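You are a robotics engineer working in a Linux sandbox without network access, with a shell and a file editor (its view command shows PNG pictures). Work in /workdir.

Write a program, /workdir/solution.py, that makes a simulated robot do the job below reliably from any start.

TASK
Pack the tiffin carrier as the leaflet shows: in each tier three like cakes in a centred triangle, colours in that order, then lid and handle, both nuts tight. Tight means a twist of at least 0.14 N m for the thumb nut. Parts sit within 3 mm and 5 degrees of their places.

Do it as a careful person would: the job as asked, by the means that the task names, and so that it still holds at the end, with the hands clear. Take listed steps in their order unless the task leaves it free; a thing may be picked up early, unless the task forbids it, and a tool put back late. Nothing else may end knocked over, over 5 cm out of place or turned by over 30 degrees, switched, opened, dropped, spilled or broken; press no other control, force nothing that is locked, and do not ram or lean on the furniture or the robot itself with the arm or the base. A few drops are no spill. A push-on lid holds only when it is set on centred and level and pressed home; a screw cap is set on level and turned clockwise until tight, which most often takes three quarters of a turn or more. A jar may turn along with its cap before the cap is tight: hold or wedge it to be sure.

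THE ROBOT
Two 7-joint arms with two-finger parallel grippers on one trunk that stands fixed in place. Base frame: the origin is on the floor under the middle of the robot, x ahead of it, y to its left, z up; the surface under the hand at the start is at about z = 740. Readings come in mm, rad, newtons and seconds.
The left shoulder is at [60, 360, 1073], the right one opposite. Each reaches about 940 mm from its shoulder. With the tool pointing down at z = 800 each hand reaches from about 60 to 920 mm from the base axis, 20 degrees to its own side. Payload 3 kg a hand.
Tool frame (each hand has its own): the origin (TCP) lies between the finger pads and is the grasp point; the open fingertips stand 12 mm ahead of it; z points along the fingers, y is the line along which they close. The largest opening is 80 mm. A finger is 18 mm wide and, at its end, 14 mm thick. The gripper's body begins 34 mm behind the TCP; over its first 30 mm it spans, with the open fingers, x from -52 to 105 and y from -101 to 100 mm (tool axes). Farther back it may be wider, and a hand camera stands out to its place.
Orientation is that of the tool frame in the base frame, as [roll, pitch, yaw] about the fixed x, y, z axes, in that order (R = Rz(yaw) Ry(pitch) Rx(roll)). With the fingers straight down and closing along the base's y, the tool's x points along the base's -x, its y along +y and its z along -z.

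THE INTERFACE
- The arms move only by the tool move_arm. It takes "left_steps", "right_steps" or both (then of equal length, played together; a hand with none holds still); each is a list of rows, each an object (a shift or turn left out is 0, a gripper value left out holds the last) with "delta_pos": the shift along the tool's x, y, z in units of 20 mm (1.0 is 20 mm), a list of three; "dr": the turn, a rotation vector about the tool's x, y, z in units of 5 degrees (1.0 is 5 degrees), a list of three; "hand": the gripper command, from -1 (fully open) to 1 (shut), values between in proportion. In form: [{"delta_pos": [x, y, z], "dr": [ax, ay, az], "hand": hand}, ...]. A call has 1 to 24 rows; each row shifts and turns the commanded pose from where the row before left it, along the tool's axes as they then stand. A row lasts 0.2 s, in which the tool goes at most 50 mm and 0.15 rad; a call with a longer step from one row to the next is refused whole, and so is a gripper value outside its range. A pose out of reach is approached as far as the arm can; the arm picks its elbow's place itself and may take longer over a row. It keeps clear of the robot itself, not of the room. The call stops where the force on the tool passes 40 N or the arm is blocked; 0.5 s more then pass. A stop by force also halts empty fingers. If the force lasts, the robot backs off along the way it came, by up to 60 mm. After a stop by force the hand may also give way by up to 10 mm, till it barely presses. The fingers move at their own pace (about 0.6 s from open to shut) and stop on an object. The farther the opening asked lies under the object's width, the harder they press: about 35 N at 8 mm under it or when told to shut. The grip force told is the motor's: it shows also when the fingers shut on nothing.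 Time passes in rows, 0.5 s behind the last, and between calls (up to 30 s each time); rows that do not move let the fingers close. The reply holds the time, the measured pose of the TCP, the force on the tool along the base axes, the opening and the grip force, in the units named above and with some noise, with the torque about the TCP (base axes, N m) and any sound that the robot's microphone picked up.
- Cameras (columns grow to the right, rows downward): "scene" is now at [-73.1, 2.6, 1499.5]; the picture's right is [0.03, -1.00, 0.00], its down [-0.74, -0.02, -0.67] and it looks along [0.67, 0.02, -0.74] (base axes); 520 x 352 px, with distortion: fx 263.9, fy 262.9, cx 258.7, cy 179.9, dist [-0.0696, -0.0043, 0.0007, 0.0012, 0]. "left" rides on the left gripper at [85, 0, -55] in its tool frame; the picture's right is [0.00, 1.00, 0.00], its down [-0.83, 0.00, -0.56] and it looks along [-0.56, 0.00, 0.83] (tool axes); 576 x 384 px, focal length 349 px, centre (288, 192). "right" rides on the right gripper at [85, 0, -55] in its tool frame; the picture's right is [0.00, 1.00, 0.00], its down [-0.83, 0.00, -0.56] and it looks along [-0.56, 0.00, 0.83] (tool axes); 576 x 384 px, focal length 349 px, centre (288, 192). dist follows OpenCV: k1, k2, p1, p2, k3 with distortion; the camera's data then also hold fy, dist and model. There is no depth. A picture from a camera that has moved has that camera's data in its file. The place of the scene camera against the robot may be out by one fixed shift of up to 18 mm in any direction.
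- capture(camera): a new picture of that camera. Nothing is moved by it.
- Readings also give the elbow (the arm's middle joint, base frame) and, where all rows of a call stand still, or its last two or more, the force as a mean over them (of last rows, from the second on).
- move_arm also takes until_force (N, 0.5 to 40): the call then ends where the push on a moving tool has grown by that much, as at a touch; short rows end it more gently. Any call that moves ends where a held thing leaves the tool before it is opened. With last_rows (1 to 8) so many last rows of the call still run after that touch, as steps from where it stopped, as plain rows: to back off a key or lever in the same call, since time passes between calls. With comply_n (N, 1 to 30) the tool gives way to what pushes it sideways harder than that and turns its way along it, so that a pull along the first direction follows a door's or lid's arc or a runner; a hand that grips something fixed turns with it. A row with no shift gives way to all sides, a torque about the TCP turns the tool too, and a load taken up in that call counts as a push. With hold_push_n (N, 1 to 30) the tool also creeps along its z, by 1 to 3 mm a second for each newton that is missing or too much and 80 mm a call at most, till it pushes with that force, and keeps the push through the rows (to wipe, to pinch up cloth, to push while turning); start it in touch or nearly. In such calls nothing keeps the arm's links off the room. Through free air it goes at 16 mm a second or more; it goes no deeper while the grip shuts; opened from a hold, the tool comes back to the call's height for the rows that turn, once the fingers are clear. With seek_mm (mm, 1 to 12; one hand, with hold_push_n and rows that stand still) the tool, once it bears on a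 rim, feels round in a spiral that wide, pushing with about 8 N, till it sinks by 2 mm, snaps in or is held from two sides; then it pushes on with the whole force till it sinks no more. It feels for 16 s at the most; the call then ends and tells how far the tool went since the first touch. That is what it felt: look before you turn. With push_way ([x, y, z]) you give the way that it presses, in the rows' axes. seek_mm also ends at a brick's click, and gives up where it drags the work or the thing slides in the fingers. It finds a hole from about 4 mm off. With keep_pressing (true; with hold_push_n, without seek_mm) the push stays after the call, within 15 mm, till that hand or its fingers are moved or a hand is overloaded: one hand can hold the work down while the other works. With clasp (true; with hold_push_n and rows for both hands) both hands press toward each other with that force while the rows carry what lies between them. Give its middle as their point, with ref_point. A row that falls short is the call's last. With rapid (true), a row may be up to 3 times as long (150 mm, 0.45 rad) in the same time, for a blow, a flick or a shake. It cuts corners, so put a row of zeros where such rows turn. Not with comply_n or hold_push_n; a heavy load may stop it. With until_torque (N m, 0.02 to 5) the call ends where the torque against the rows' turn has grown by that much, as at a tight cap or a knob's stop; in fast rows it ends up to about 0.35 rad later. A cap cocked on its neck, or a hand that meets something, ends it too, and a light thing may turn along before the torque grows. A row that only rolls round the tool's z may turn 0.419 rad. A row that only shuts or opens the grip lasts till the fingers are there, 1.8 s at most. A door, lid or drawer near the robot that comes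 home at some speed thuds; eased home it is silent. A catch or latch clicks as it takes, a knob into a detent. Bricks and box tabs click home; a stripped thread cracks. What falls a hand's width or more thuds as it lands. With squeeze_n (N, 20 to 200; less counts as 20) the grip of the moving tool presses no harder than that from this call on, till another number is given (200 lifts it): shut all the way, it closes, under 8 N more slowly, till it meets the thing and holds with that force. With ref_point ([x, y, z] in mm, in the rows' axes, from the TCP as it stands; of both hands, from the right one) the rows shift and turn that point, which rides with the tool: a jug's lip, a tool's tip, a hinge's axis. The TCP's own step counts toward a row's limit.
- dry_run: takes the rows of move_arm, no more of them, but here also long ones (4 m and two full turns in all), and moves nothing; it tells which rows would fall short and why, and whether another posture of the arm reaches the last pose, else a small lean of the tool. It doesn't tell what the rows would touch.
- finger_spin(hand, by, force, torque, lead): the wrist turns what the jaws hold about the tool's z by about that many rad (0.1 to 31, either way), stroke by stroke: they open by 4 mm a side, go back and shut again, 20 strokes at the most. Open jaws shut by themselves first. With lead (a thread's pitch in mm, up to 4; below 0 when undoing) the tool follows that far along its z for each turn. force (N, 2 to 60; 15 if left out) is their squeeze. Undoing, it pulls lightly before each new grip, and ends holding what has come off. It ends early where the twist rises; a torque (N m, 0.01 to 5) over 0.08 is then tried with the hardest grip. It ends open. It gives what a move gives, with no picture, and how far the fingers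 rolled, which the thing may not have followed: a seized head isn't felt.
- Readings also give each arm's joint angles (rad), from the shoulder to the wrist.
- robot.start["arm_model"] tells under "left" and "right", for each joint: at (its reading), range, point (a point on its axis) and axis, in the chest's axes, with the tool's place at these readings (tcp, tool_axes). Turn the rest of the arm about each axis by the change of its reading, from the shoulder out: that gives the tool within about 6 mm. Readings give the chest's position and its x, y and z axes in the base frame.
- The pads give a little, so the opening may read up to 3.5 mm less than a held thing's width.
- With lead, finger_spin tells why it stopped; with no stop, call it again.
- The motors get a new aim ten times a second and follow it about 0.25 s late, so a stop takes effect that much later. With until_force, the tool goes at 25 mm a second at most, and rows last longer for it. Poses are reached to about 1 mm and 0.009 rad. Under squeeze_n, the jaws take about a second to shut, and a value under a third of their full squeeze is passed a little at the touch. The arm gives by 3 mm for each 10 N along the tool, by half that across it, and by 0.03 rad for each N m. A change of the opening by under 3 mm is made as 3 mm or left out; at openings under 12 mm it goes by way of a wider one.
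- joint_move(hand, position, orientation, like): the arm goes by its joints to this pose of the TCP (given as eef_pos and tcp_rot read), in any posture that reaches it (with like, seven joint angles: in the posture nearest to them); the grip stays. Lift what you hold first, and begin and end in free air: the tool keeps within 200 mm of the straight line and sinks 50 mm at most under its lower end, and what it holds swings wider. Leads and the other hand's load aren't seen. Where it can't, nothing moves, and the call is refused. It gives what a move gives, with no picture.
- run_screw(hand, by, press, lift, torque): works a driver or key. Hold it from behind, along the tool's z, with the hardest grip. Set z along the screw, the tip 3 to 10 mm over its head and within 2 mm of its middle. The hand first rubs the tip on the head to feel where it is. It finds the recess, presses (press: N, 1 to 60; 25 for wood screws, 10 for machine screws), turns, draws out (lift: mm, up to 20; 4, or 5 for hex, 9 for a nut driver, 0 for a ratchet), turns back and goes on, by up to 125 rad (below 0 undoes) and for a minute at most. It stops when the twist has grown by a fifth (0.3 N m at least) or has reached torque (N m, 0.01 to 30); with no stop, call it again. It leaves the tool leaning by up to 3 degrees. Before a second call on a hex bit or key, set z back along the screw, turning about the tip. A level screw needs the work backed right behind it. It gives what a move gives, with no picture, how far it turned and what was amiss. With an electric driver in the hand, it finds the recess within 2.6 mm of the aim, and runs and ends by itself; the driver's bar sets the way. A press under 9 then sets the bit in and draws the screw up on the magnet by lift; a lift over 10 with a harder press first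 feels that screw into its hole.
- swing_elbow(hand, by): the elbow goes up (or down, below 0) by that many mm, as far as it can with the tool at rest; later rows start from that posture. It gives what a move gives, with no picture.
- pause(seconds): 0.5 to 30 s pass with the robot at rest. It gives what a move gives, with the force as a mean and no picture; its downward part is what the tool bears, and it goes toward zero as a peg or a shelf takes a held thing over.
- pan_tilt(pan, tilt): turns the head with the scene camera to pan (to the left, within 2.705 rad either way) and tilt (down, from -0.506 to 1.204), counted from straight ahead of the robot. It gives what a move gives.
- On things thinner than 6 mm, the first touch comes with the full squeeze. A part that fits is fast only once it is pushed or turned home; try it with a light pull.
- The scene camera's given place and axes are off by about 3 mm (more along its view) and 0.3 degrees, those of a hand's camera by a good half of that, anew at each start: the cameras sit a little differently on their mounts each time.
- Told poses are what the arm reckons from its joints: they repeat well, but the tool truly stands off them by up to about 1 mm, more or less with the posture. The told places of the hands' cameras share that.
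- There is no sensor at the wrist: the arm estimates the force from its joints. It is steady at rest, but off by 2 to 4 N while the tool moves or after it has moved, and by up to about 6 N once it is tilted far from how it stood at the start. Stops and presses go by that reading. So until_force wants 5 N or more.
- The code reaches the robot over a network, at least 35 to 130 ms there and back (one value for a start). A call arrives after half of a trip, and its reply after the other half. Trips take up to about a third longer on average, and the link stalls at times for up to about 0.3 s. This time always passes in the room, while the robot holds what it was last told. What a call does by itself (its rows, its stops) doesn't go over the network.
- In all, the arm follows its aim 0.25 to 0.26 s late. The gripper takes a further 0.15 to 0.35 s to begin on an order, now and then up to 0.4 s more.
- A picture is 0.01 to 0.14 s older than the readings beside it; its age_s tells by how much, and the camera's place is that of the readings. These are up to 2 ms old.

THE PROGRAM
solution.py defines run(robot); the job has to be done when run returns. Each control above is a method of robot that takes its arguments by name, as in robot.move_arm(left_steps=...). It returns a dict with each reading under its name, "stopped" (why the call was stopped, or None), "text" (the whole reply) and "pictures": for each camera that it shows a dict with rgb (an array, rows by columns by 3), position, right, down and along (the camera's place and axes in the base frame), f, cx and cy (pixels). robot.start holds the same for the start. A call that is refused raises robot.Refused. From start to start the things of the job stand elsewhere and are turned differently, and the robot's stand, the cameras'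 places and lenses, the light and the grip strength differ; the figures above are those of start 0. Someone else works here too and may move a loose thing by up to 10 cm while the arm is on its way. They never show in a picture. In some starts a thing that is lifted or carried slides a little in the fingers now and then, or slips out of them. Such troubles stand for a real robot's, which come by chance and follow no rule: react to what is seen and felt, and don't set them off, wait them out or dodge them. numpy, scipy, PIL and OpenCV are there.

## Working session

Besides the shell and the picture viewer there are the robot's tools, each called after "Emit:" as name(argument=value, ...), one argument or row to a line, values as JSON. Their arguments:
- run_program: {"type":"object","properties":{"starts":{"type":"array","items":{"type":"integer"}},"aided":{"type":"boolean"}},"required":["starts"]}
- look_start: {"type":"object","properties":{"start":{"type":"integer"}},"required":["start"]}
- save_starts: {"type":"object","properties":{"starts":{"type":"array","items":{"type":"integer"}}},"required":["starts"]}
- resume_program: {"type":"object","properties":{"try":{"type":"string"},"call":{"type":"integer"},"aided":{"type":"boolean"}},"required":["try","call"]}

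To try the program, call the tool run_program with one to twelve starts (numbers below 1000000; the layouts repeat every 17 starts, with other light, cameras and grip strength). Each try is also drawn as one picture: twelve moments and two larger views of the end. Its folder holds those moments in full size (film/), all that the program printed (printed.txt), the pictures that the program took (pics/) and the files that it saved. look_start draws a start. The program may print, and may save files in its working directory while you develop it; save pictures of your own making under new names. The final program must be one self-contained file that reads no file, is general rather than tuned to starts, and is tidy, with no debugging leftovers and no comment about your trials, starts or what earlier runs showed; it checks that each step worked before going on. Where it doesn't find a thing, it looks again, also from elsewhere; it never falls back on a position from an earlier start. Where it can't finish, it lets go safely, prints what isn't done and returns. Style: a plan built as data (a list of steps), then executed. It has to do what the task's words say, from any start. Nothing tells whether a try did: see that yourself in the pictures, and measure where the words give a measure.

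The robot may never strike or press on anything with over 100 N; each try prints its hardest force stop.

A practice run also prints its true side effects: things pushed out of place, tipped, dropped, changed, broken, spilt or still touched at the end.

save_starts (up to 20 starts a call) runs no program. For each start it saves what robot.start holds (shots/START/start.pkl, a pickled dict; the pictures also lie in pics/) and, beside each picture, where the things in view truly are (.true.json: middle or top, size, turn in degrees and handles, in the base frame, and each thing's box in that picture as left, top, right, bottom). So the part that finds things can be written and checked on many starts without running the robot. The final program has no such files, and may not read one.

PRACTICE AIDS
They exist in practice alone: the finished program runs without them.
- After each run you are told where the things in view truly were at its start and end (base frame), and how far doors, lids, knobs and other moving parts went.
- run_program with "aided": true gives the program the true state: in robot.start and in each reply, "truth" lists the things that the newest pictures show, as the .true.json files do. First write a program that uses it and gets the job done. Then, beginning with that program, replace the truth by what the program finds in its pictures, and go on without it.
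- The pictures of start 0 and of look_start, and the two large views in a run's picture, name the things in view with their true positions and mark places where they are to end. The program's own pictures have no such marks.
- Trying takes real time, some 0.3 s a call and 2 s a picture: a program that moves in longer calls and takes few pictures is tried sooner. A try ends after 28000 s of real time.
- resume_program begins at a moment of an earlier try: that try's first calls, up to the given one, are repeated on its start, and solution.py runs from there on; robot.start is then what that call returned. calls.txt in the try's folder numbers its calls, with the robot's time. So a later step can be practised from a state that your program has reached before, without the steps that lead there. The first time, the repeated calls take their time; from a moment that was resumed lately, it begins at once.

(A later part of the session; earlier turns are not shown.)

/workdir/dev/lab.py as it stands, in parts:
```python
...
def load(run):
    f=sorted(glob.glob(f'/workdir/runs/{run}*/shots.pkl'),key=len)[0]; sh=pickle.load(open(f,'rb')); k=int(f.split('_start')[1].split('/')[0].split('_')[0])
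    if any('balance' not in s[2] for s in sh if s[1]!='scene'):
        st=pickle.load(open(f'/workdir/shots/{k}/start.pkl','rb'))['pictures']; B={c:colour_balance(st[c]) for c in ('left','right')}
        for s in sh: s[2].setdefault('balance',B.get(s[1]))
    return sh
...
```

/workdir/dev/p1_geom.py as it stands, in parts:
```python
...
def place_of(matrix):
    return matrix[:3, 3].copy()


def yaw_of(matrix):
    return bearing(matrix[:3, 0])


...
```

```bash
cd /workdir; cat dev/lab.py; cat tmp/v.py; cat tmp/ed.py; cat tmp/t64.py
```

```text
import sys,pickle,glob,os
sys.path.insert(0,'/workdir/dev')
for f in sorted(glob.glob('/workdir/dev/p[0-9]_*.py')): exec(compile(open(f).read(),f,'exec'))
np.set_printoptions(suppress=True,precision=2,linewidth=170)
def load(run):
    f=sorted(glob.glob(f'/workdir/runs/{run}*/shots.pkl'),key=len)[0]; sh=pickle.load(open(f,'rb')); k=int(f.split('_start')[1].split('/')[0].split('_')[0])
    if any('balance' not in s[2] for s in sh if s[1]!='scene'):
        st=pickle.load(open(f'/workdir/shots/{k}/start.pkl','rb'))['pictures']; B={c:colour_balance(st[c]) for c in ('left','right')}
        for s in sh: s[2].setdefault('balance',B.get(s[1]))
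    return sh
NOM=np.eye(4); _a=math.atan2(85,125); NOM[:3]=np.c_[[0,1,0],[-math.cos(_a),0,-math.sin(_a)],[-math.sin(_a),0,math.cos(_a)],[85,0,-55]]
def view(s,mount=None):
    tag,c,r=s; mount=r.get('mount',np.zeros(6)) if mount is None else mount; p=r['pictures'][c]
    told=np.eye(4); told[:3]=np.c_[p['right'],p['down'],p['along'],p['position']]
    gap=r['state'][c+'_finger_gap'] if 'state' in r else 80
    return View(p,told@inverse(NOM),gap,mount,r['balance'])
def draw(v,bodies,screens=(),zoom=2,fitted=True,crop=None):
    im=np.clip(v.rgb[...,::-1],0,255).astype(np.uint8); im=cv2.resize(im,None,fx=zoom,fy=zoom,interpolation=cv2.INTER_CUBIC)
    cam=v.camera
    if fitted and hasattr(v,'fitted'): v.camera=v.fitted
    sol=list(bodies)+list(screens); allp=[]
    for b in bodies:
        P,T,W=v.edges_of(b,sol)
        if not len(P): continue
        X=carried(b.pose,P); t,n,tr=v.find_edges(X,T@b.pose[:3,:3].T,W,1.5); uv=v.project(X); allp.append(uv)
        ok=(np.abs(((t-uv)*n).sum(1))<1)&(tr>.3)
        for u,o in zip(uv,ok): cv2.circle(im,tuple(((u+.5)*zoom*16-8).astype(int)),10,(255,0,0) if o else (0,0,255),-1,cv2.LINE_AA,4)
    v.camera=cam
    if crop and allp:
        a=np.vstack(allp); c=(a.min(0)+a.max(0))/2*zoom; h=(a.max(0)-a.min(0)).max()/2*zoom+12*zoom
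        M=np.array([[1,0,h-c[0]],[0,1,h-c[1]]])*(crop/2/h); im=cv2.warpAffine(im,M,(crop,crop),flags=cv2.INTER_LINEAR)
    return np.ascontiguousarray(im[::-1,::-1])
def tile(ims,cols,out='/workdir/tmp/s.png'):
    ims=list(ims)
    while len(ims)%cols: ims.append(ims[0]*0)
    cv2.imwrite(out,np.vstack([np.hstack(ims[i:i+cols]) for i in range(0,len(ims),cols)]))
def desc(b): return '%s yaw %.2f tilt %.2f sup %.2f n %d'%(place_of(b.pose),yaw_of(b.pose),tilt_of(b.pose),b.support,b.seen)
def groups(items):
    """items: (body, views). Per edge group: least-squares outward and upward offset in mm."""
    G={}
    for b,views in items:
        for v in views:
            cam=v.camera; v.camera=v.fitted
            for k,e in enumerate(b.kind.edges(carried(inverse(b.pose),v.eye))):
                if not len(e.points): continue
                X=carried(b.pose,e.points); s=v.shows(X,[b])
                if s.sum()<2: continue
                X=X[s]; T=e.tangents[s]@b.pose[:3,:3].T; t,n,tr=v.find_edges(X,T,np.tile(e.tint,(len(X),1)),2.5); uv=v.project(X)
                out=np.cross(T,UP); vert=norm(out)<.3
                out[vert]=np.cross(T,v.eye-X)[vert]; out=unit(out)
                G.setdefault(k,[]).append(np.c_[((v.project(X+out)-uv)*n).sum(1),((v.project(X+UP)-uv)*n).sum(1),((t-uv)*n).sum(1),tr])
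            v.camera=cam
    for k,g in G.items():
        g=np.vstack(g); x=np.zeros(2)
        for c in (2,1,.7,.5,.5,.5):
            w=g[:,3]/(1+((g[:,2]-g[:,:2]@x)/c)**2)**2
            x=np.linalg.solve(g[:,:2].T@(g[:,:2]*w[:,None])+np.eye(2)*.05,g[:,:2].T@(w*g[:,2]))
        r=g[:,2]-g[:,:2]@x; ok=(np.abs(r)<1)&(g[:,3]>.3)
        print(' group',k,'n',len(g),'out %.2f up %.2f'%tuple(x),'inl %.2f rms %.2f'%(ok.mean(),np.sqrt((r[ok]**2).mean()) if ok.any() else 0))
def survey_shots(k): return load(f'{"009" if k<9 else "010"}_start{k}')
def true_things(shots):
    out=[]
    for s in shots:
        for t in s[2].get('truth',[]):
            if not any(u['name']==t['name'] and norm(np.subtract(u['centre'],t['centre']))<12 for u in out): out.append(t)
    return out
KEY={'frame':'frame','green tier':'tier','pink tier':'tier','cream tier':'tier','lid':'lid','handle':'handle','thumb nut':'nut','red cake':'ang','green cake':'pandan','yellow cake':'apam'}
def match(thing,T):
    c=[t for t in T if KEY.get(thing.kind.name,'#') in t['name']]
    if not c: return None
    t=min(c,key=lambda t:norm(vec(*t['centre'][:2])-thing.place[:2]))
    return np.r_[thing.place[:2]-t['centre'][:2],thing.place[2]-(t['centre'][2]-t['size'][2]/2),wrap(yaw_of(thing.pose)-t['yaw'],180) if thing.kind.period else 0]
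KINDS={k.name:k for k in STOCK}
class FakeRobot:
    def __init__(s,state):
        s.start={'chest position':[0,0,1073],'pictures':{c:{'rgb':np.zeros((8,8,3),np.uint8)} for c in ('left','right')},**state}
def room_at(shot,cls=None):
    r=shot[2]; H=(cls or Packer)(FakeRobot(r['state']))
    for n,p,packed,held in r['things']:
        t=Thing(KINDS[n],p); H.things.append(t)
        if packed: H.packed.append(t)
        if held: H.held=t
    H.table_top=np.float32([[390,-620],[1090,-620],[1090,680],[390,680]]).reshape(-1,1,2)
    return H
def LOG(*a): pass
exec(open('/workdir/dev/lab.py').read())
sh=load(sys.argv[1]); ims=[]
for i in eval(sys.argv[2]):
    H=room_at(sh[i]); v=view(sh[i]); things=[t for t in H.things if t.kind.edges] if len(sys.argv)>5 else []
    im=draw(v,things,zoom=float(sys.argv[4])); cv2.putText(im,str(i),(5,25),0,.8,(0,255,255),2); ims.append(im)
tile(ims,int(sys.argv[3]))
def sub(f,a,b):
    f='/workdir/dev/'+f; s=open(f).read(); assert s.count(a)==1,(f,a[:60],s.count(a)); open(f,'w').write(s.replace(a,b))
def between(f,a,z,b):
    f='/workdir/dev/'+f; s=open(f).read(); assert s.count(a)==1,(f,a[:60],s.count(a)); i=s.index(a); j=s.index(z,i+1) if z else len(s); open(f,'w').write(s[:i]+b+s[j:])
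exec(open('/workdir/dev/lab.py').read())
import re
for run in sys.argv[1:]:
    N=open(run+'/notes.txt').read(); print(run)
    for m in re.finditer(r'\[(\d+)\] \S+ . fill .* (\w+ cake)\n\s+(\[.*\])',N):
        P=np.array(eval(m[3]))
        if len(P)>=1: print('  ',m[1],m[2],[tuple(min(((p-s)[:2] for s in TRIANGLE),key=norm).round(1).tolist()) for p in P])
```

```bash
cd /workdir; grep -n "" runs/052_start20/log.txt | cut -c1-230 | awk -F: '$1>0' | grep -E "^\d*|." | sed -n '/\[39\] 339/,$p' | head -40; echo; grep -n "\[9\]" runs/052_start20/log.txt | cut -c1-200
```

```text
18:[9] 66.7 r move_arm n4   -> [704.6  68.1 789. ] h -248.0 t 0.2 F [0.3 0.2 1.3] M [-0.09 -0.02 -0.15] gap 23.7 grip 0.0  <right joints allow a turn about the tool's z of: [3.491, -2.618]>
19:[9] 69.4 r move_arm n11  {'until_force': 8} -> [704.4  68.5 760.7] h -247.9 t 0.2 F [0.2 0.7 0.6] M [-0.19  0.08  0.02] gap 23.7 grip 0.2  <right joints allow a turn about the tool's z of: [3.491, 
20:[9] 70.8 r move_arm n2 [0.0]  -> [704.3  68.5 760.6] h -248.0 t 0.1 F [-0.5  0.5  0.8] M [-0.26  0.03 -0.1 ] gap 4.2 grip 39.7  <right joints allow a turn about the tool's z of: [3.491, -2.618]>
21:[9] 71.8 r move_arm n2   -> [704.1  68.2 762.3] h -248.0 t 0.1 F [-0.4 -0.3 -2.8] M [-0.01  0.19 -0.08] gap 4.2 grip 40.5  <right joints allow a turn about the tool's z of: [3.491, -2.618]>
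22:[9] 73.2 r move_arm n4   -> [707.2  47.8 764.2] h -240.6 t 0.2 F [ 0.2  1.5 -3.2] M [-0.04  0.07  0.02] gap 4.2 grip 39.8  <right joints allow a turn about the tool's z of: [3.665, -2.443]>
23:[9] 74.6 r move_arm n4   -> [712.2  28.  764.5] h -233.0 t 0.1 F [ 0.2  1.6 -2. ] M [-0.26  0.17 -0.12] gap 4.2 grip 40.1  <right joints allow a turn about the tool's z of: [4.014, -2.269]>
24:[9] 75.9 r move_arm n4   -> [716.1   9.1 763.5] h -225.5 t 0.1 F [ 0.   1.  -2.8] M [-0.04 -0.05  0.  ] gap 4.2 grip 40.2  <right joints allow a turn about the tool's z of: [4.189, -2.094]>
25:[9] 77.3 r move_arm n4   -> [722.8 -11.5 763.4] h -217.7 t 0.5 F [ 1.1 -0.4 -1.5] M [-0.03  0.21 -0.12] gap 4.2 grip 39.8  <right joints allow a turn about the tool's z of: [4.363, -1.92]>
26:[9] 78.7 r move_arm n4   -> [728.9 -28.1 763.8] h -210.4 t 0.1 F [-0.2  1.4 -1.9] M [-0.34  0.16 -0.02] gap 4.2 grip 40.5  <right joints allow a turn about the tool's z of: [4.363, -1.92]>
27:[9] 80.0 r move_arm n4   -> [736.1 -44.4 763.1] h -202.8 t 0.1 F [ 1.6  1.5 -1.2] M [-0.11  0.11 -0.09] gap 4.2 grip 39.8  <right joints allow a turn about the tool's z of: [4.538, -1.745]>
28:[9] 81.0 r move_arm n2   -> [736.1 -44.7 761.2] h -202.8 t 0.1 F [0.6 0.5 1.1] M [-0.06  0.05 -0.08] gap 3.9 grip 40.0  <right joints allow a turn about the tool's z of: [4.538, -1.745]>
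29:[9] 82.3 r move_arm n2 [24.0]  -> [736.1 -44.8 760.3] h -202.8 t 0.1 F [1.1 0.  1.7] M [-0.04  0.07 -0.13] gap 24.0 grip 0.1  <right joints allow a turn about the tool's z of: [4.538, -1.745]>
30:[9] 83.9 r move_arm n5   -> [736.1 -44.9 804.8] h -202.8 t 0.1 F [0.8 0.5 0.3] M [ 0.02  0.26 -0.14] gap 24.0 grip 0.0  <right joints allow a turn about the tool's z of: [4.538, -1.745]>
31:[9] 85.2 r move_arm n3   -> [735.4 -44.3 884.8] h -202.8 t 0.1 F [-0.3  0.2  1. ] M [-0.04 -0.04 -0.04] gap 24.0 grip 0.1  <right joints allow a turn about the tool's z of: [4.538, -1.745]>
32:[9] 89.9 r move_arm n21   -> [687.2  -4.5 945. ] h 12.9 t 2.1 F [ 1.1 -0.2  1.2] M [ 0.07  0.21 -0.07] gap 24.0 grip 0.1  <right joints allow a turn about the tool's z of: [1.92, -4.363]>
33:[9] 91.5 r move_arm n2 [80.0]  -> [687.4  -4.4 944.7] h 12.9 t 1.9 F [0.7 0.3 0.8] M [-0.04  0.09 -0.06] gap 79.5 grip 0.1  <right joints allow a turn about the tool's z of: [1.92, -4.363]>grep: warning: stray \ before d
```

```bash
cd /workdir; cat runs/052_start26/notes.txt | cut -c1-200 | head -30;  grep -n -B14 -A3 "held thing" runs/052_start26/log.txt | cut -c1-200 | head -50
```

```text
[10] 68s l under gap 55.9 grip 0.1 Fz 1.8 lid [570.9  365.15 740.49] yaw -0.0 in hand [ 0.11 -0.3  78.71] tilt 0.0 sup 1.00/458
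        lid [571.58 366.77 739.8 ] yaw -0.0 in hand [ 0.63  1.37 79.4 ] tilt 0.1 sup 0.98/193
[10] 75s l taken gap 35.1 grip 31.7 Fz 2.4 lid [571.28 366.05 740.  ] yaw -0.0 in hand [ 0.65 -0.26 28.7 ] tilt 0.1 sup 1.00/458
        0.20
[12] 102s l under gap 24.0 grip 0.0 Fz -1.3 frame [670.53 145.05 740.48] yaw 92.1 in hand [-0.86 62.93 71.72] tilt 0.1 sup 0.90/1312
        frame [674.04 146.09 740.29] yaw 92.2 in hand [ 1.2  65.95 71.91] tilt 0.1 sup 0.98/184
[12] 108s l taken gap 4.1 grip 32.0 Fz 0.6 frame [674.04 146.09 740.  ] yaw 92.2 in hand [ 1.06 62.37 21.6 ] tilt 0.1 sup 0.90/1312
        12.81
[16] 145s l under gap 25.7 grip 0.1 Fz 0.8 pink tier [788.79 -76.7  739.32] yaw 11.6 in hand [-0.47 61.95 87.31] tilt 0.1 sup 0.99/1195
        pink tier [791.65 -75.41 739.88] yaw 11.4 in hand [ 2.19 63.62 86.74] tilt 0.1 sup 0.98/226
[16] 151s l taken gap 2.7 grip 32.2 Fz 2.1 pink tier [791.65 -75.41 740.  ] yaw 11.4 in hand [ 0.23 62.3  38.28] tilt 0.1 sup 0.99/1195
        13.42
[19] 192s l under gap 43.7 grip 0.1 Fz -0.7 thumb nut [873.87 102.38 739.9 ] yaw 0.0 in hand [-46.07  -0.39  49.63] tilt 0.0 sup 1.00/228
        thumb nut [877.88 102.45 740.34] yaw -0.0 in hand [-43.33   1.55  51.87] tilt 0.0 sup 1.00/76
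[19] 198s l taken gap 25.4 grip 32.0 Fz -1.2 thumb nut [877.88 102.45 740.  ] yaw -0.0 in hand [-10.19   0.05  15.5 ] tilt 0.0 sup 1.00/228
        69.23
TROUBLE 199.7 the left arm stopped short: stopped in row 4 (left hand): the held thing left the tool; the commanded pose is now the measured one
[46] 336s l under gap 44.0 grip 0.0 Fz 0.2 thumb nut [874.84 102.05 739.93] yaw 0.0 in hand [-46.35  -0.06  50.46] tilt 0.0 sup 1.00/228
        thumb nut [878.11 102.73 740.31] yaw -0.0 in hand [-43.88   0.98  52.49] tilt 0.0 sup 1.00/76
[46] 342s l taken gap 24.8 grip 32.3 Fz -0.7 thumb nut [878.11 102.73 740.  ] yaw -0.0 in hand [-9.94  0.63 15.78] tilt 0.0 sup 1.00/228
        66.06
[49] 379s l under gap 79.9 grip 0.0 Fz 0.4 handle [556.44 165.83 739.88] yaw 84.0 in hand [-0.2   0.63 77.41] tilt 0.0 sup 0.99/772
        handle [556.84 165.83 739.29] yaw 84.0 in hand [-0.61  0.67 78.01] tilt 0.1 sup 0.99/234
[49] 385s l taken gap 74.0 grip 31.5 Fz 3.3 handle [556.69 165.81 740.  ] yaw 84.0 in hand [ 0.06 -0.05 26.8 ] tilt 0.1 sup 0.99/772
        8.27
[51] 413s l under gap 23.8 grip 0.0 Fz 1.2 frame [689.15 225.61 740.3 ] yaw 138.0 in hand [-16.94 -62.93  70.46] tilt 0.1 sup 0.96/1219
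        frame [689.73 226.49 740.25] yaw 137.5 in hand [-16.79 -61.89  70.54] tilt 0.1 sup 0.93/190
[51] 419s l taken gap 4.1 grip 31.4 Fz 0.2 frame [689.48 226.08 740.  ] yaw 138.0 in hand [ -5.35 -62.86  21.65] tilt 0.1 sup 0.96/1219
        12.35
[62] 480s l fill gap 79.9 grip 0.0 Fz 0.8 green tier
65-[16] 168.4 l move_arm n12  {'until_force': 6} -> [786.6 509.1 778.2] h -34.1 t 0.1 F [0.4 1.  2.9] M [ 0.18 -0.04  0.03] gap 2.7 grip 32.4 stopped in row 9 (left hand): the force on the tool change
66-[16] 169.8 l move_arm n2 [16.0]  -> [785.5 508.8 778.2] h -34.1 t 0.1 F [0.4 1.7 0.8] M [-0.01 -0.17  0.02] gap 15.9 grip 0.1  <left joints allow a turn about the tool's z of: [3.142, -3.142]>
67-[16] 171.4 l move_arm n5   -> [786.1 508.7 823. ] h -34.1 t 0.1 F [ 0.8 -0.3 -2.1] M [ 0.25 -0.02 -0.04] gap 15.9 grip 0.1  <left joints allow a turn about the tool's z of: [3.142, -3.142]>
68-[16] 175.6 l move_arm n15   -> [ 668.8   20.1 1018. ] h -29.2 t 10.1 F [ 1.8  1.8 -0.5] M [-0.07  0.13  0.13] gap 15.9 grip 0.0  <left joints allow a turn about the tool's z of: [4.014, -2.094]>
69-[16] 177.4 l move_arm n2 [80.0]  -> [ 668.7   20.  1018. ] h -29.2 t 10.0 F [ 1.7  1.7 -0.5] M [-0.04  0.13  0.11] gap 79.9 grip 0.1  <left joints allow a turn about the tool's z of: [4.014, -2.094
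70-[17] 180.3 l move_arm n8   -> [816.7 104.8 853.1] h -2.6 t 13.7 F [ 1.7  1.7 -1.5] M [-0.01 -0.03  0.02] gap 79.9 grip 0.1  <left joints allow a turn about the tool's z of: [4.363, -1.92]>
71-[18] 182.2 l move_arm n3   -> [817.  104.9 929.1] h -2.6 t 13.8 F [ 1.8  1.  -0.9] M [-0.08  0.19 -0.04] gap 79.9 grip 0.1  <left joints allow a turn about the tool's z of: [4.363, -1.92]>
72-[18] 185.8 l move_arm n15   -> [845.3 102.2 929.1] h -85.0 t 29.6 F [ 0.2  1.1 -1.6] M [ 0.06 -0.15 -0.14] gap 79.9 grip 0.0  <left joints allow a turn about the tool's z of: [2.967, -3.491]>
73-[18] 189.2 l move_arm n14   -> [869.7  99.8 928.9] h -149.8 t 45.8 F [ 1.1  0.6 -1.1] M [-0.14 -0.05 -0.11] gap 79.9 grip 0.0  <left joints allow a turn about the tool's z of: [2.094, -4.189]>
74-[18] 190.8 l move_arm n5   -> [870.3 100.3 807.2] h -150.2 t 46.3 F [ 0.5 -0.5 -0.9] M [ 0.08 -0.09  0.06] gap 79.9 grip 0.0  <left joints allow a turn about the tool's z of: [2.094, -4.189]>
75-[18] 192.2 l move_arm n2 [44.0]  -> [870.4 100.3 807.5] h -150.2 t 46.3 F [ 0.5 -0.7 -0.7] M [ 0.07 -0.1   0.07] gap 43.7 grip 0.1  <left joints allow a turn about the tool's z of: [2.094, -4.189]>
76-[19] 193.8 l move_arm n4   -> [873.8 100.3 786.2] h -150.1 t 45.9 F [ 2.4  1.1 -1.3] M [ 0.02  0.05 -0.06] gap 43.7 grip 0.1  <left joints allow a turn about the tool's z of: [2.094, -3.84]>
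77-[19] 196.6 l move_arm n11  {'until_force': 8} -> [874.3 100.4 758. ] h -149.7 t 45.9 F [ 0.5  0.2 -1.3] M [ 0.16 -0.24 -0.09] gap 43.7 grip 0.1  <left joints allow a turn about the tool's z of: [2.
78-[19] 198.2 l move_arm n2 [0.0]  -> [874.4 100.4 758.1] h -149.7 t 45.9 F [ 0.5  0.3 -1.2] M [ 0.17 -0.24 -0.09] gap 25.4 grip 32.0  <left joints allow a turn about the tool's z of: [2.094, -3.665]>
79:[19] 199.7 l move_arm n4   -> [874.4 101.1 782.8] h -149.7 t 45.9 F [ 1.7 -0.2  0.2] M [ 0.12  0.12 -0.07] gap 0.0 grip 24.6 stopped in row 4 (left hand): the held thing left the tool; the commande
80-[19] 201.3 l move_arm n5   -> [874.3 100.8 929.2] h -149.7 t 45.9 F [ 0.3  1.2 -0.5] M [-0.1  -0.04 -0.2 ] gap 0.0 grip 24.4  <left joints allow a turn about the tool's z of: [1.92, -4.189]>
81-[19] 204.7 l move_arm n14   -> [ 654.1  318.3 1022.8] h -70.5 t 43.6 F [ 1.2 -1.2  0.4] M [-0.02  0.02  0.09] gap 0.0 grip 24.9  <left joints allow a turn about the tool's z of: [3.142, -2.618]>
82-[19] 208.2 l move_arm n14   -> [ 450.   520.5 1109.7] h 0.2 t 0.3 F [1.5 1.  0.4] M [0.   0.07 0.03] gap 0.0 grip 24.5  <left joints allow a turn about the tool's z of: [4.189, -2.443]>
--
210-[68] 535.2 l move_arm n12  {'until_force': 6} -> [547.5 112.4 784.6] h -74.0 t 0.0 F [ 1.   2.2 -0.2] M [-0.15  0.02  0.  ] gap 2.7 grip 32.1 stopped in row 9 (left hand): the force on the tool ch
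211-[68] 536.5 l move_arm n2 [16.0]  -> [547.5 112.4 784.6] h -74.0 t 0.0 F [ 1.3  2.6 -0.4] M [-0.1   0.08 -0.03] gap 15.7 grip 0.1  <left joints allow a turn about the tool's z of: [3.491, -3.665]>
212-[68] 538.1 l move_arm n5   -> [547.3 112.7 829.4] h -74.0 t 0.0 F [ 0.4  1.2 -0.8] M [-0.05 -0.24 -0.02] gap 15.7 grip 0.1  <left joints allow a turn about the tool's z of: [3.491, -3.491]>
213-[68] 539.3 l move_arm n3   -> [547.4 113.  889.7] h -74.0 t 0.1 F [ 1.6  1.9 -0.2] M [-0.05  0.04 -0.1 ] gap 15.7 grip 0.0  <left joints allow a turn about the tool's z of: [2.967, -3.491]>
214-[68] 542.5 l move_arm n13   -> [616.1 127.7 975.9] h -12.8 t 22.1 F [ 2.2  1.1 -0.6] M [-0.07  0.03  0.16] gap 15.7 grip 0.0  <left joints allow a turn about the tool's z of: [3.84, -2.443]>
215-[68] 544.5 l move_arm n2 [80.0]  -> [616.1 127.8 975.8] h -12.9 t 22.1 F [ 2.3  1.1 -0.6] M [-0.08  0.02  0.14] gap 79.9 grip 0.1  <left joints allow a turn about the tool's z of: [3.84, -2.443]>
216-[69] 547.9 l move_arm n13   -> [604.8 120.7 976.2] h -102.9 t 21.8 F [ 1.4 -1.2 -1.9] M [ 0.14 -0.04  0.01] gap 79.9 grip 0.1  <left joints allow a turn about the tool's z of: [2.618, -4.014]>
217-[70] 555.4 l move_arm n18   -> [ 448.6  519.3 1111.5] h 0.4 t 0.1 F [0.8 1.3 0.3] M [ 0.02 -0.21 -0.11] gap 79.9 grip 0.0  <left joints allow a turn about the tool's z of: [4.189, -2.443]>
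218-[70] 558.4 r move_arm n12   -> [ 691.5 -246.6  873.5] h -18.9 t 26.0 F [-1.1  0.3 -1.2] M [-0.28 -0.31  0.03] gap 79.9 grip 0.1  <right joints allow a turn about the tool's z of: [1.92, -4.538]>
219-[71] 560.6 r move_arm n6   -> [ 670.2 -238.9  808.8] h -9.8 t 0.4 F [-0.4  1.3  1.4] M [-0.23 -0.12 -0.17] gap 79.9 grip 0.0  <right joints allow a turn about the tool's z of: [2.269, -4.538]>
220-[71] 562.0 r move_arm n2 [52.0]  -> [ 670.3 -239.2  808.7] h -9.8 t 0.3 F [0.7 1.2 2. ] M [-0.29 -0.08 -0.24] gap 52.1 grip 0.1  <right joints allow a turn about the tool's z of: [2.269, -4.538]>
221-[72] 563.6 r move_arm n4   -> [ 669.8 -239.6  786.8] h -10.3 t 0.2 F [-0.9  0.7  0.3] M [-0.03 -0.2   0.  ] gap 52.1 grip 0.0  <right joints allow a turn about the tool's z of: [2.269, -4.538]>
222-[72] 566.4 r move_arm n11  {'until_force': 8} -> [ 669.6 -239.3  759.2] h -9.8 t 0.3 F [-1.2  0.6 -0.3] M [-0.03 -0.31  0.04] gap 52.1 grip 0.1  <right joints allow a turn about the tool's z of: [
223-[72] 567.8 r move_arm n2 [41.1]  -> [ 669.6 -239.4  759.2] h -9.8 t 0.3 F [-1.2  0.7 -0.5] M [-0.05 -0.29  0.04] gap 41.0 grip 0.2  <right joints allow a turn about the tool's z of: [2.269, -4.538
224:[72] 570.0 r move_arm n8 [39.1, 38.1, 37.1, 36.1, 35.1, 34.1, 33.1, 33.1]  -> [ 669.6 -239.3  759.1] h -9.8 t 0.3 F [-1.3  0.6 -0.3] M [-0.04 -0.28  0.03] gap 33.2 grip 3.1 stopped in row 8 (right
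225-[72] 571.1 r pause n0  {'seconds': 0.5} -> [ 669.6 -239.3  759.1] h -9.8 t 0.3 F [-1.2  0.9 -0.5] M [-0.04 -0.28  0.05] gap 33.2 grip 2.4 
226-[72] 572.5 r move_arm n4   -> [ 669.4 -240.   783.7] h -9.8 t 0.3 F [-1.3  1.1  0.5] M [-0.1  -0.3  -0.27] gap 33.2 grip 3.5  <right joints allow a turn about the tool's z of: [2.269, -4.538]>
227-[72] 574.2 r move_arm n5   -> [ 669.3 -239.6  876.2] h -9.8 t 0.3 F [-2.7  1.7 -1.1] M [-0.29 -0.45 -0.19] gap 33.2 grip 3.4  <right joints allow a turn about the tool's z of: [2.269, -4.538]>
--
237-[74] 591.6 r move_arm n3   -> [611.9 103.1 894.6] h -256.7 t 0.5 F [-1.8  0.   0.5] M [-0.12 -0.29 -0.16] gap 41.3 grip 0.0  <right joints allow a turn about the tool's z of: [3.316, -2.967]>
238-[74] 594.6 r move_arm n12   -> [581.5 113.3 974.1] h 31.7 t 6.1 F [-1.7  1.2  0.7] M [-0.16 -0.3  -0.16] gap 41.3 grip 0.1  <right joints allow a turn about the tool's z of: [2.094, -4.189]>
239-[74] 596.0 r move_arm n2 [80.0]  -> [582.  113.7 973.9] h 31.7 t 6.1 F [-1.6 -0.3  1. ] M [-0.01 -0.25 -0.12] gap 79.9 grip 0.2  <right joints allow a turn about the tool's z of: [2.094, -4.189]>
240-[75] 600.0 r move_arm n16   -> [602.4 137.5 975.9] h -238.0 t 22.3 F [-0.6 -1.1 -0.7] M [ 0.04 -0.16 -0.02] gap 79.9 grip 0.1  <right joints allow a turn about the tool's z of: [3.316, -2.618]>
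241-[76] 607.8 r move_arm n21   -> [ 447.2 -520.5 1108.1] h -0.3 t 0.3 F [-1.9  1.5 -1.4] M [-0.26 -0.35 -0.16] gap 79.9 grip 0.1  <right joints allow a turn about the tool's z of: [2.443, -4.189]>
242-[76] 608.8 r move_arm n2   -> [ 450.7 -520.  1110.3] h 0.2 t 0.3 F [-1.7  0.3 -0.7] M [-0.24 -0.39 -0.05] gap 79.9 grip 0.0  <right joints allow a turn about the tool's z of: [2.443, -4.189]>
243-[76] 612.6 l move_arm n16   -> [492.8 -12.2 873.3] h -11.7 t 25.8 F [-0.3  1.9 -0.5] M [-0.09 -0.12 -0.02] gap 79.9 grip 0.0  <left joints allow a turn about the tool's z of: [4.712, -1.92]>
244-[77] 617.1 l move_arm n16   -> [ 450.8  519.9 1110.2] h -0.1 t 0.3 F [0.6 1.7 0.8] M [ 0.03 -0.07  0.12] gap 79.9 grip 0.0  <left joints allow a turn about the tool's z of: [4.189, -2.443]>
245-[77] 621.1 r move_arm n16   -> [496.6  -3.9 873.6] h 10.2 t 25.9 F [-1.7  0.3  0.1] M [-0.17 -0.32 -0.02] gap 79.9 grip 0.0  <right joints allow a turn about the tool's z of: [1.92, -4.712]>
246-[78] 622.9 r move_arm n5   -> [471.8  -8.1 809.5] h 9.9 t 0.2 F [-0.5  1.3  0.6] M [-0.22 -0.21 -0.01] gap 79.9 grip 0.1  <right joints allow a turn about the tool's z of: [2.269, -4.887]>
247-[78] 624.7 r move_arm n2 [52.0]  -> [472.6  -7.9 809.7] h 10.0 t 0.2 F [-1.2  0.5 -0.2] M [-0.04 -0.3  -0.01] gap 52.1 grip 0.0  <right joints allow a turn about the tool's z of: [2.269, -4.887]>
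248-[79] 626.3 r move_arm n4   -> [472.1  -7.7 786.9] h 10.0 t 0.2 F [-2.6  2.   0.9] M [-0.39 -0.36 -0.26] gap 52.1 grip 0.1  <right joints allow a turn about the tool's z of: [2.269, -4.887]>
```

```bash
cd /workdir; grep -E "^\[(39|49)\]" runs/052_start20/log.txt | sed 's/<[a-z]* joints allow.*//' | cut -c1-220; echo; grep -E "^\[(12|51)\]" runs/052_start26/log.txt | sed 's/<[a-z]* joints allow.*//' | cut -c1-220
```

```text
[39] 340.8 r move_arm n4   -> [738.3 -43.4 790.5] h -202.7 t 13.7 F [ 1.2 -0.8  1.7] M [0.15 0.17 0.09] gap 24.3 grip 0.1  
[39] 343.5 r move_arm n11  {'until_force': 8} -> [737.6 -43.4 762.8] h -202.7 t 14.0 F [0.8 0.2 1.5] M [0.03 0.06 0.03] gap 24.3 grip 0.0  
[39] 344.9 r move_arm n2 [0.0]  -> [737.3 -43.  763.1] h -202.4 t 14.0 F [0.6 0.6 1.6] M [0.1  0.13 0.19] gap 3.6 grip 39.7  
[39] 345.9 r move_arm n2   -> [736.9 -43.6 764.7] h -202.5 t 14.0 F [ 0.8 -1.4 -3.2] M [0.03 0.2  0.05] gap 3.6 grip 39.7  
[39] 347.2 r move_arm n4   -> [742.6 -60.9 767.3] h -202.4 t 14.2 F [ 0.3 -0.7 -1.3] M [-0.07  0.36  0.06] gap 3.6 grip 39.6  
[39] 348.6 r move_arm n4   -> [746.4 -79.6 765.5] h -202.3 t 14.1 F [ 1.1  0.4 -1.4] M [0.01 0.22 0.22] gap 3.6 grip 40.2  
[39] 350.0 r move_arm n4   -> [751.3 -96.9 766. ] h -202.6 t 14.0 F [-1.1  0.3 -2.5] M [-0.06  0.04  0.16] gap 3.6 grip 40.2  
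[39] 351.3 r move_arm n4   -> [ 755.9 -113.9  766.4] h -202.6 t 14.0 F [ 0.5 -0.4 -1.6] M [-0.2   0.03  0.08] gap 3.3 grip 39.9  
[39] 352.7 r move_arm n4   -> [ 760.2 -133.8  764.8] h -202.1 t 13.8 F [ 0.  -0.8 -0.9] M [0.1  0.13 0.19] gap 3.3 grip 39.8  
[39] 353.9 r move_arm n4   -> [ 765.7 -150.3  766.8] h -202.1 t 13.9 F [ 1.7 -0.3  2.1] M [0.12 0.24 0.15] gap 0.0 grip 28.9 stopped in row 4 (right hand): the held thing left the tool; the commanded pose is now the meas
[39] 355.1 r move_arm n3   -> [ 765.9 -150.7  808.9] h -202.1 t 14.0 F [ 1.4 -0.5  1. ] M [0.06 0.23 0.04] gap 0.0 grip 29.3  
[39] 360.5 r move_arm n24   -> [ 449.7 -520.6 1109.7] h -0.2 t 0.4 F [1.1 0.5 0.3] M [ 0.01 -0.01  0.11] gap 0.0 grip 28.6  
[39] 361.4 l move_arm n2 [80.0]  -> [ 450.6  520.  1110.4] h -0.2 t 0.1 F [-0.3  0.  -0.8] M [ 0.06 -0.01 -0.02] gap 80.1 grip 0.0  
[39] 362.8 l move_arm n4   -> [ 470.   449.9 1105.1] h -0.2 t 18.0 F [ 0.1  0.4 -0.8] M [-0.15 -0.02 -0.01] gap 80.1 grip 0.1  
[49] 410.5 r move_arm n4   -> [ 742.1 -133.8  790.5] h -221.2 t 13.9 F [ 0.4 -0.1  1.4] M [ 0.09 -0.07  0.2 ] gap 24.0 grip 0.0  
[49] 413.3 r move_arm n11  {'until_force': 8} -> [ 741.6 -134.7  762.9] h -221.7 t 13.9 F [ 2.2 -0.9  2.5] M [ 0.1   0.2  -0.01] gap 24.0 grip 0.0  
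[49] 414.7 r move_arm n2 [0.0]  -> [ 741.3 -134.5  763.4] h -221.5 t 14.0 F [ 0.5 -1.4  3. ] M [0.19 0.14 0.25] gap 3.6 grip 40.3  
[49] 415.6 r move_arm n2   -> [ 741.  -134.8  764. ] h -221.6 t 14.0 F [ 0.4 -1.4 -0.8] M [0.21 0.2  0.22] gap 3.6 grip 40.0  
[49] 416.8 r move_arm n3   -> [ 747.5 -148.2  766.9] h -221.1 t 14.1 F [ 0.9 -0.3 -1.3] M [ 0.05  0.26 -0.11] gap 2.7 grip 40.0  
[49] 418.5 r move_arm n3   -> [ 752.6 -163.8  766.8] h -221.0 t 13.7 F [ 1.  -0.8  1.6] M [-0.09  0.21  0.07] gap 0.0 grip 31.4 stopped in row 3 (right hand): the held thing left the tool; the commanded pose is now the m
[49] 419.3 r move_arm n3   -> [ 752.4 -163.8  783. ] h -221.0 t 13.7 F [ 0.8 -1.1  1.7] M [-0.05  0.18  0.15] gap 0.0 grip 31.0 stopped in row 1 (right hand): the held thing left the tool; the commanded pose is now the m
[49] 420.2 r move_arm n2   -> [ 752.  -163.7  809. ] h -221.0 t 13.7 F [ 1.9 -0.2  1.5] M [0.01 0.16 0.2 ] gap 0.0 grip 30.9  
[49] 425.2 r move_arm n22   -> [ 450.1 -520.6 1109.9] h 0.0 t 0.1 F [1.4 0.9 0.7] M [-0.07  0.2   0.02] gap 0.0 grip 31.4  

[12] 103.4 l move_arm n4   -> [613.9 165.1 788.4] h -107.8 t 0.2 F [-0.4  1.2  0.7] M [-0.19 -0.19  0.01] gap 24.0 grip 0.1  
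[12] 106.2 l move_arm n11  {'until_force': 8} -> [614.5 164.7 761.6] h -107.9 t 0.2 F [1.6 1.  0.2] M [0.12 0.05 0.06] gap 24.0 grip 0.1  
[12] 107.7 l move_arm n2 [0.0]  -> [614.4 164.5 761.5] h -108.2 t 0.2 F [ 1.  -0.2  0.6] M [ 0.25  0.01 -0.07] gap 4.1 grip 32.0  
[12] 108.7 l move_arm n2   -> [613.4 165.2 763.3] h -107.9 t 0.2 F [ 0.7  1.1 -3.1] M [ 0.08  0.09 -0.03] gap 4.1 grip 32.1  
[12] 110.1 l move_arm n4   -> [616.6 169.1 764.6] h -101.1 t 0.3 F [ 0.   0.2 -3.8] M [ 0.1  -0.07 -0.07] gap 4.1 grip 31.7  
[12] 111.5 l move_arm n4   -> [617.4 175.6 765.2] h -92.9 t 0.1 F [ 1.6  0.2 -3.4] M [0.11 0.17 0.  ] gap 4.1 grip 32.1  
[12] 112.9 l move_arm n4   -> [620.1 180.5 764.7] h -85.8 t 0.3 F [ 1.6 -0.6 -3.5] M [ 0.09  0.01 -0.02] gap 4.1 grip 31.3  
[12] 114.3 l move_arm n4   -> [625.  185.1 764.2] h -78.2 t 0.1 F [-0.3  1.7 -3.2] M [-0.26 -0.15  0.11] gap 4.1 grip 31.9  
[12] 115.7 l move_arm n4   -> [629.5 191.  764.3] h -71.1 t 0.5 F [ 0.6  1.6 -3.9] M [-0.01  0.02 -0.12] gap 4.1 grip 31.9  
[12] 117.2 l move_arm n4   -> [636.1 197.4 763.7] h -63.6 t 0.0 F [ 1.1 -0.6 -4.4] M [ 0.08 -0.07 -0.2 ] gap 4.1 grip 31.5  
[12] 118.2 l move_arm n2   -> [636.5 197.  762.8] h -63.3 t 0.0 F [-1.8  1.1  3.8] M [ 0.02 -0.3  -0.32] gap 4.1 grip 32.0  
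[12] 120.4 l move_arm n2 [24.0]  -> [636.2 197.  762.8] h -63.3 t 0.0 F [-0.8  0.7  1.3] M [ 0.03 -0.29 -0.18] gap 24.0 grip 0.0  
[12] 122.0 l move_arm n5   -> [635.7 197.1 805.3] h -63.2 t 0.0 F [ 1.7  0.9 -1.9] M [ 0.01  0.13 -0.08] gap 24.0 grip 0.1  
[12] 123.0 l move_arm n2   -> [636.  196.8 809.3] h -63.2 t 0.0 F [ 1.2  0.2 -1.7] M [ 0.05  0.06 -0.08] gap 24.0 grip 0.2  
[12] 126.9 l move_arm n16   -> [701.2 228.7 960.6] h 17.9 t 25.9 F [0.  2.9 1.5] M [-0.15 -0.12  0.13] gap 24.0 grip 0.1  
[12] 128.7 l move_arm n2 [80.0]  -> [701.2 228.6 960.6] h 17.9 t 25.9 F [0.  2.8 1.5] M [-0.14 -0.12  0.13] gap 79.9 grip 0.1  
[51] 414.4 l move_arm n4   -> [731.1 272.9 790.4] h -41.9 t 13.9 F [ 0.7 -0.5  0.8] M [0.14 0.11 0.04] gap 23.8 grip 0.1  
[51] 417.2 l move_arm n11  {'until_force': 8} -> [731.4 272.9 762.5] h -42.1 t 14.3 F [0.6 0.1 1.3] M [0.03 0.05 0.18] gap 23.8 grip 0.0  
[51] 418.6 l move_arm n2 [0.0]  -> [731.7 272.6 762.4] h -42.1 t 14.2 F [3.8 0.4 0.2] M [0.06 0.09 0.13] gap 4.1 grip 31.4  
[51] 419.7 l move_arm n2   -> [731.5 272.6 764.3] h -42.2 t 14.2 F [ 2.   0.3 -2.5] M [0.16 0.03 0.14] gap 4.1 grip 31.7  
[51] 421.1 l move_arm n4   -> [720.5 258.7 766.4] h -42.3 t 14.4 F [ 2.8  2.8 -3.2] M [-0.3   0.02  0.22] gap 4.1 grip 31.9  
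[51] 422.5 l move_arm n4   -> [708.7 243.6 765.5] h -42.2 t 14.4 F [ 0.3  1.5 -2.3] M [-0.17 -0.15 -0.02] gap 4.1 grip 31.6  
[51] 424.0 l move_arm n4   -> [697.6 230.1 765.6] h -42.0 t 14.0 F [ 0.3  1.5 -3.8] M [ 0.01 -0.15 -0.05] gap 3.8 grip 32.2  
[51] 425.4 l move_arm n4   -> [685.7 215.8 765.4] h -41.8 t 14.3 F [ 0.8  0.8 -4.6] M [-0.06 -0.08 -0.06] gap 3.8 grip 31.8  
[51] 426.8 l move_arm n4   -> [674.2 201.3 765.2] h -42.3 t 14.3 F [ 0.4  2.9 -3.1] M [-0.2  -0.11  0.04] gap 3.8 grip 32.1  
[51] 428.2 l move_arm n4   -> [663.1 187.4 765. ] h -41.9 t 14.2 F [ 1.2  2.2 -3.7] M [0.01 0.03 0.11] gap 3.8 grip 32.0  
[51] 429.6 l move_arm n4   -> [650.5 173.6 765.3] h -42.3 t 14.3 F [ 2.6  0.5 -3.3] M [0.13 0.29 0.14] gap 3.8 grip 31.9  
[51] 430.7 l move_arm n2   -> [650.9 173.5 763.2] h -42.3 t 14.3 F [ 1.6  1.7 -4.2] M [0.02 0.08 0.13] gap 3.8 grip 31.6  
[51] 432.1 l move_arm n2 [24.0]  -> [651.  173.4 763.3] h -42.3 t 14.3 F [ 1.1  1.5 -1.5] M [0.04 0.17 0.12] gap 24.0 grip 0.1  
[51] 433.7 l move_arm n5   -> [650.5 173.7 807.5] h -42.3 t 14.3 F [ 1.4  1.6 -0.1] M [-0.15  0.09  0.  ] gap 24.0 grip 0.0  
[51] 434.7 l move_arm n2   -> [650.5 173.  824.1] h -42.3 t 14.3 F [ 1.6  0.5 -0.7] M [-0.02  0.18 -0.01] gap 24.0 grip 0.1  
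[51] 437.3 l move_arm n10   -> [617.9 128.7 960.3] h 7.2 t 26.0 F [2.2 1.3 0.8] M [0.1  0.11 0.02] gap 24.0 grip 0.2  
[51] 439.1 l move_arm n2 [80.0]  -> [617.8 128.8 960.3] h 7.2 t 26.1 F [2.3 2.  0.7] M [-0.01  0.13  0.06] gap 79.9 grip 0.0  
```

```bash
cd /workdir; cat tmp/t26.py; cat > tmp/t65.py <<'E'
exec(open('/workdir/dev/lab.py').read())
sh=load('052_start20')
for i,s in enumerate(sh): print(i,s[1],s[2]['state']['time'],s[2]['state'][s[1]+'_eef_pos'])
for i in (8,19,28,37):
    print(i)
    for n,p,pk,h in sh[i][2]['things']:
        if 'cake' not in n: print('   ',n,place_of(p),round(yaw_of(p),1))
E
python3 tmp/t65.py
```

```text
exec(open('/workdir/dev/sim.py').read())
def failed(k):
    H=make(k) if k<17 else random_layout(k); H.things=[]
    for n,p,pk in pickle.load(open(f'/workdir/tmp/fail{k}.pkl','rb')):
        H.things.append(Thing(KINDS[n],p)); 
        if pk: H.packed.append(H.things[-1])
    return H
def plan_img(H):
    im=np.full((380,650,3),255,np.uint8); f=lambda p:(int((650-p[1])/2),int((1130-p[0])/2))
    cv2.polylines(im,[np.int32([f(p) for p in H.table_top.reshape(-1,2)])],True,(0,0,0))
    col={'red':(0,0,255),'green':(0,160,0),'yellow':(0,200,220),'pink':(200,120,255),'cream':(120,200,220),'tray':(200,255,200),'thumb':(0,100,160)}
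    for t in H.things:
        for p in t.skin: cv2.circle(im,f(p),1,col.get(t.kind.name.split()[0],(90,90,90)),-1)
    return im
if __name__=='__main__':
  ims=[]
  for k,name,xy in eval(sys.argv[1]):
    H=failed(k); t=min(H.loose(KINDS[name]),key=lambda t:norm(t.place[:2]-xy)); g=GRIPS[t.kind]; cloud=H.cloud(t); ims.append(plan_img(H))
    print(k,name,'yaw %.0f'%yaw_of(t.pose),'frame',H.one(FRAME).place,'leaflet',H.one(LEAFLET).place,'spots',[len(list(H.free_spots(t,a))) for a in ([H.nearest_arm(t.place)],H.arms)], 'picks',len(list(H.picks(t,t.pose,g.fine+g.rough))))
    for arm in H.arms:
        R=[]
        for gi,grasp in enumerate(g.fine+g.rough):
            for turn in range(0,360,t.kind.period or 10):
                tool=t.pose@pose(yaw=turn)@grasp; e=min(arm.ease(tool),arm.ease(raised(tool,60)))
                if e>-15:
                    w=min(H.others(t),key=lambda o:H.clearance(arm,tool,g.opened,o.skin,12))
                    R.append((min(e-5,H.clearance(arm,tool,g.opened,cloud,12)),gi,round(wrap(heading_of(tool))),round(tilt_of(tool)),round(e),round(arm.forearm_clearance(tool,cloud),1) ,w.kind.name))
        print('   ',arm.side,str([(round(r[0],1),*r[1:]) for r in sorted(R)[::-1][:4]]).replace('np.float64',''))
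  tile(ims,2)
0 left 5.4 [470.2, 450.0, 1105.1]
1 left 7.6 [700.5, 450.8, 1104.2]
2 left 10.0 [679.5, 169.6, 1105.1]
3 left 12.2 [470.7, 170.8, 1105.1]
4 right 17.7 [470.1, -360.2, 1104.6]
5 right 19.9 [700.3, -358.9, 1105.4]
6 right 22.2 [680.1, -80.2, 1106.0]
7 right 24.3 [470.3, -80.5, 1104.7]
8 right 57.7 [685.1, 89.7, 945.0]
9 right 65.0 [702.0, 66.8, 809.1]
10 right 91.5 [687.4, -4.4, 944.7]
11 left 97.9 [559.6, 446.2, 1016.9]
12 left 101.2 [623.7, 98.5, 960.0]
13 left 105.0 [614.3, 97.8, 816.7]
14 left 131.0 [639.3, 272.1, 1017.4]
15 left 134.1 [840.8, 151.1, 853.8]
16 left 145.8 [892.5, 170.7, 808.0]
17 right 195.1 [776.7, -135.8, 941.9]
18 left 203.4 [470.4, 450.3, 1104.9]
19 left 205.4 [699.8, 449.5, 1105.4]
20 left 208.0 [679.5, 170.4, 1106.0]
21 left 210.2 [470.0, 171.2, 1105.7]
22 right 215.4 [469.6, -359.7, 1104.5]
23 right 217.4 [700.4, -361.3, 1103.7]
24 right 220.0 [678.6, -79.7, 1105.9]
25 right 222.1 [470.6, -80.2, 1104.5]
26 right 247.2 [777.6, -134.1, 941.4]
27 left 255.1 [470.4, 449.8, 1104.6]
28 left 257.3 [699.6, 450.0, 1104.8]
29 left 259.7 [679.5, 169.3, 1105.7]
30 left 261.8 [470.1, 170.7, 1104.6]
31 right 267.3 [469.4, -359.8, 1104.5]
32 right 269.3 [701.0, -359.5, 1104.2]
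33 right 271.9 [679.4, -80.0, 1105.5]
34 right 273.9 [470.1, -79.3, 1104.9]
35 right 295.0 [578.8, -429.3, 1017.2]
36 right 298.6 [776.5, -135.9, 942.1]
37 right 303.1 [800.2, -193.1, 824.7]
38 right 330.9 [685.1, -6.2, 944.1]
39 right 339.2 [735.7, -47.2, 809.8]
40 left 362.8 [470.0, 449.9, 1105.1]
41 left 365.0 [699.9, 450.6, 1105.1]
42 left 367.4 [679.5, 168.8, 1105.8]
43 left 369.5 [470.2, 171.4, 1104.5]
44 right 375.6 [469.3, -359.6, 1104.4]
45 right 377.8 [700.6, -360.4, 1105.1]
46 right 380.4 [680.1, -79.5, 1106.7]
47 right 382.4 [470.9, -79.8, 1105.8]
48 right 400.2 [733.2, -81.0, 953.1]
49 right 409.0 [738.2, -137.0, 809.7]
8
    tray [ 622. -186.  740.] 0.0
    leaflet [954. 156. 740.] 2.0
    frame [760.57  93.03 739.91] 92.1
    lid [598.31 305.8  739.95] 0.0
    handle [614.81  97.49 740.  ] 91.5
    green tier [809.78 328.11 739.89] 4.3
    pink tier [ 849.28 -155.82  739.29] -7.4
    cream tier [786.43 559.8  739.96] 78.8
    thumb nut [ 743.05 -317.12  739.8 ] -0.0
    thumb nut [897.22 168.68 739.67] -0.0
19
    tray [ 622. -186.  740.] 0.0
    leaflet [954. 156. 740.] 2.0
    frame [760.3   11.08 737.77] 137.3
    lid [598.31 305.8  739.95] 0.0
    handle [640.36 459.97 739.9 ] 136.6
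    green tier [809.78 328.11 739.89] 4.3
    pink tier [ 848.65 -155.91  737.28] -7.4
    cream tier [786.43 559.8  739.96] 78.8
    thumb nut [ 743.05 -317.12  739.8 ] -0.0
    thumb nut [719.99 260.4  740.19] 30.0
28
    tray [ 622. -186.  740.] 0.0
    leaflet [954. 156. 740.] 2.0
    frame [758.91  10.8  739.34] 137.6
    lid [598.54 305.46 739.97] 0.0
    handle [639.5  462.29 739.97] 136.9
    green tier [810.02 327.75 739.92] 4.3
    pink tier [ 848.82 -155.62  737.35] -7.4
    cream tier [786.82 559.57 739.94] 78.8
    thumb nut [ 743.07 -317.23  739.76] -0.0
    thumb nut [718.03 261.6  739.95] 0.0
37
    tray [ 622. -186.  740.] 0.0
    leaflet [954. 154. 740.] 2.0
    frame [759.05  10.77 739.37] 137.5
    lid [598.34 305.51 739.96] 0.0
    handle [639.19 462.32 739.96] 136.9
    green tier [809.86 327.9  739.85] 4.3
    pink tier [ 848.96 -155.56  737.4 ] -7.4
    cream tier [786.53 559.6  739.9 ] 78.8
    thumb nut [ 743.05 -317.3   739.77] 0.0
    thumb nut [717.74 261.68 739.97] 0.0
```

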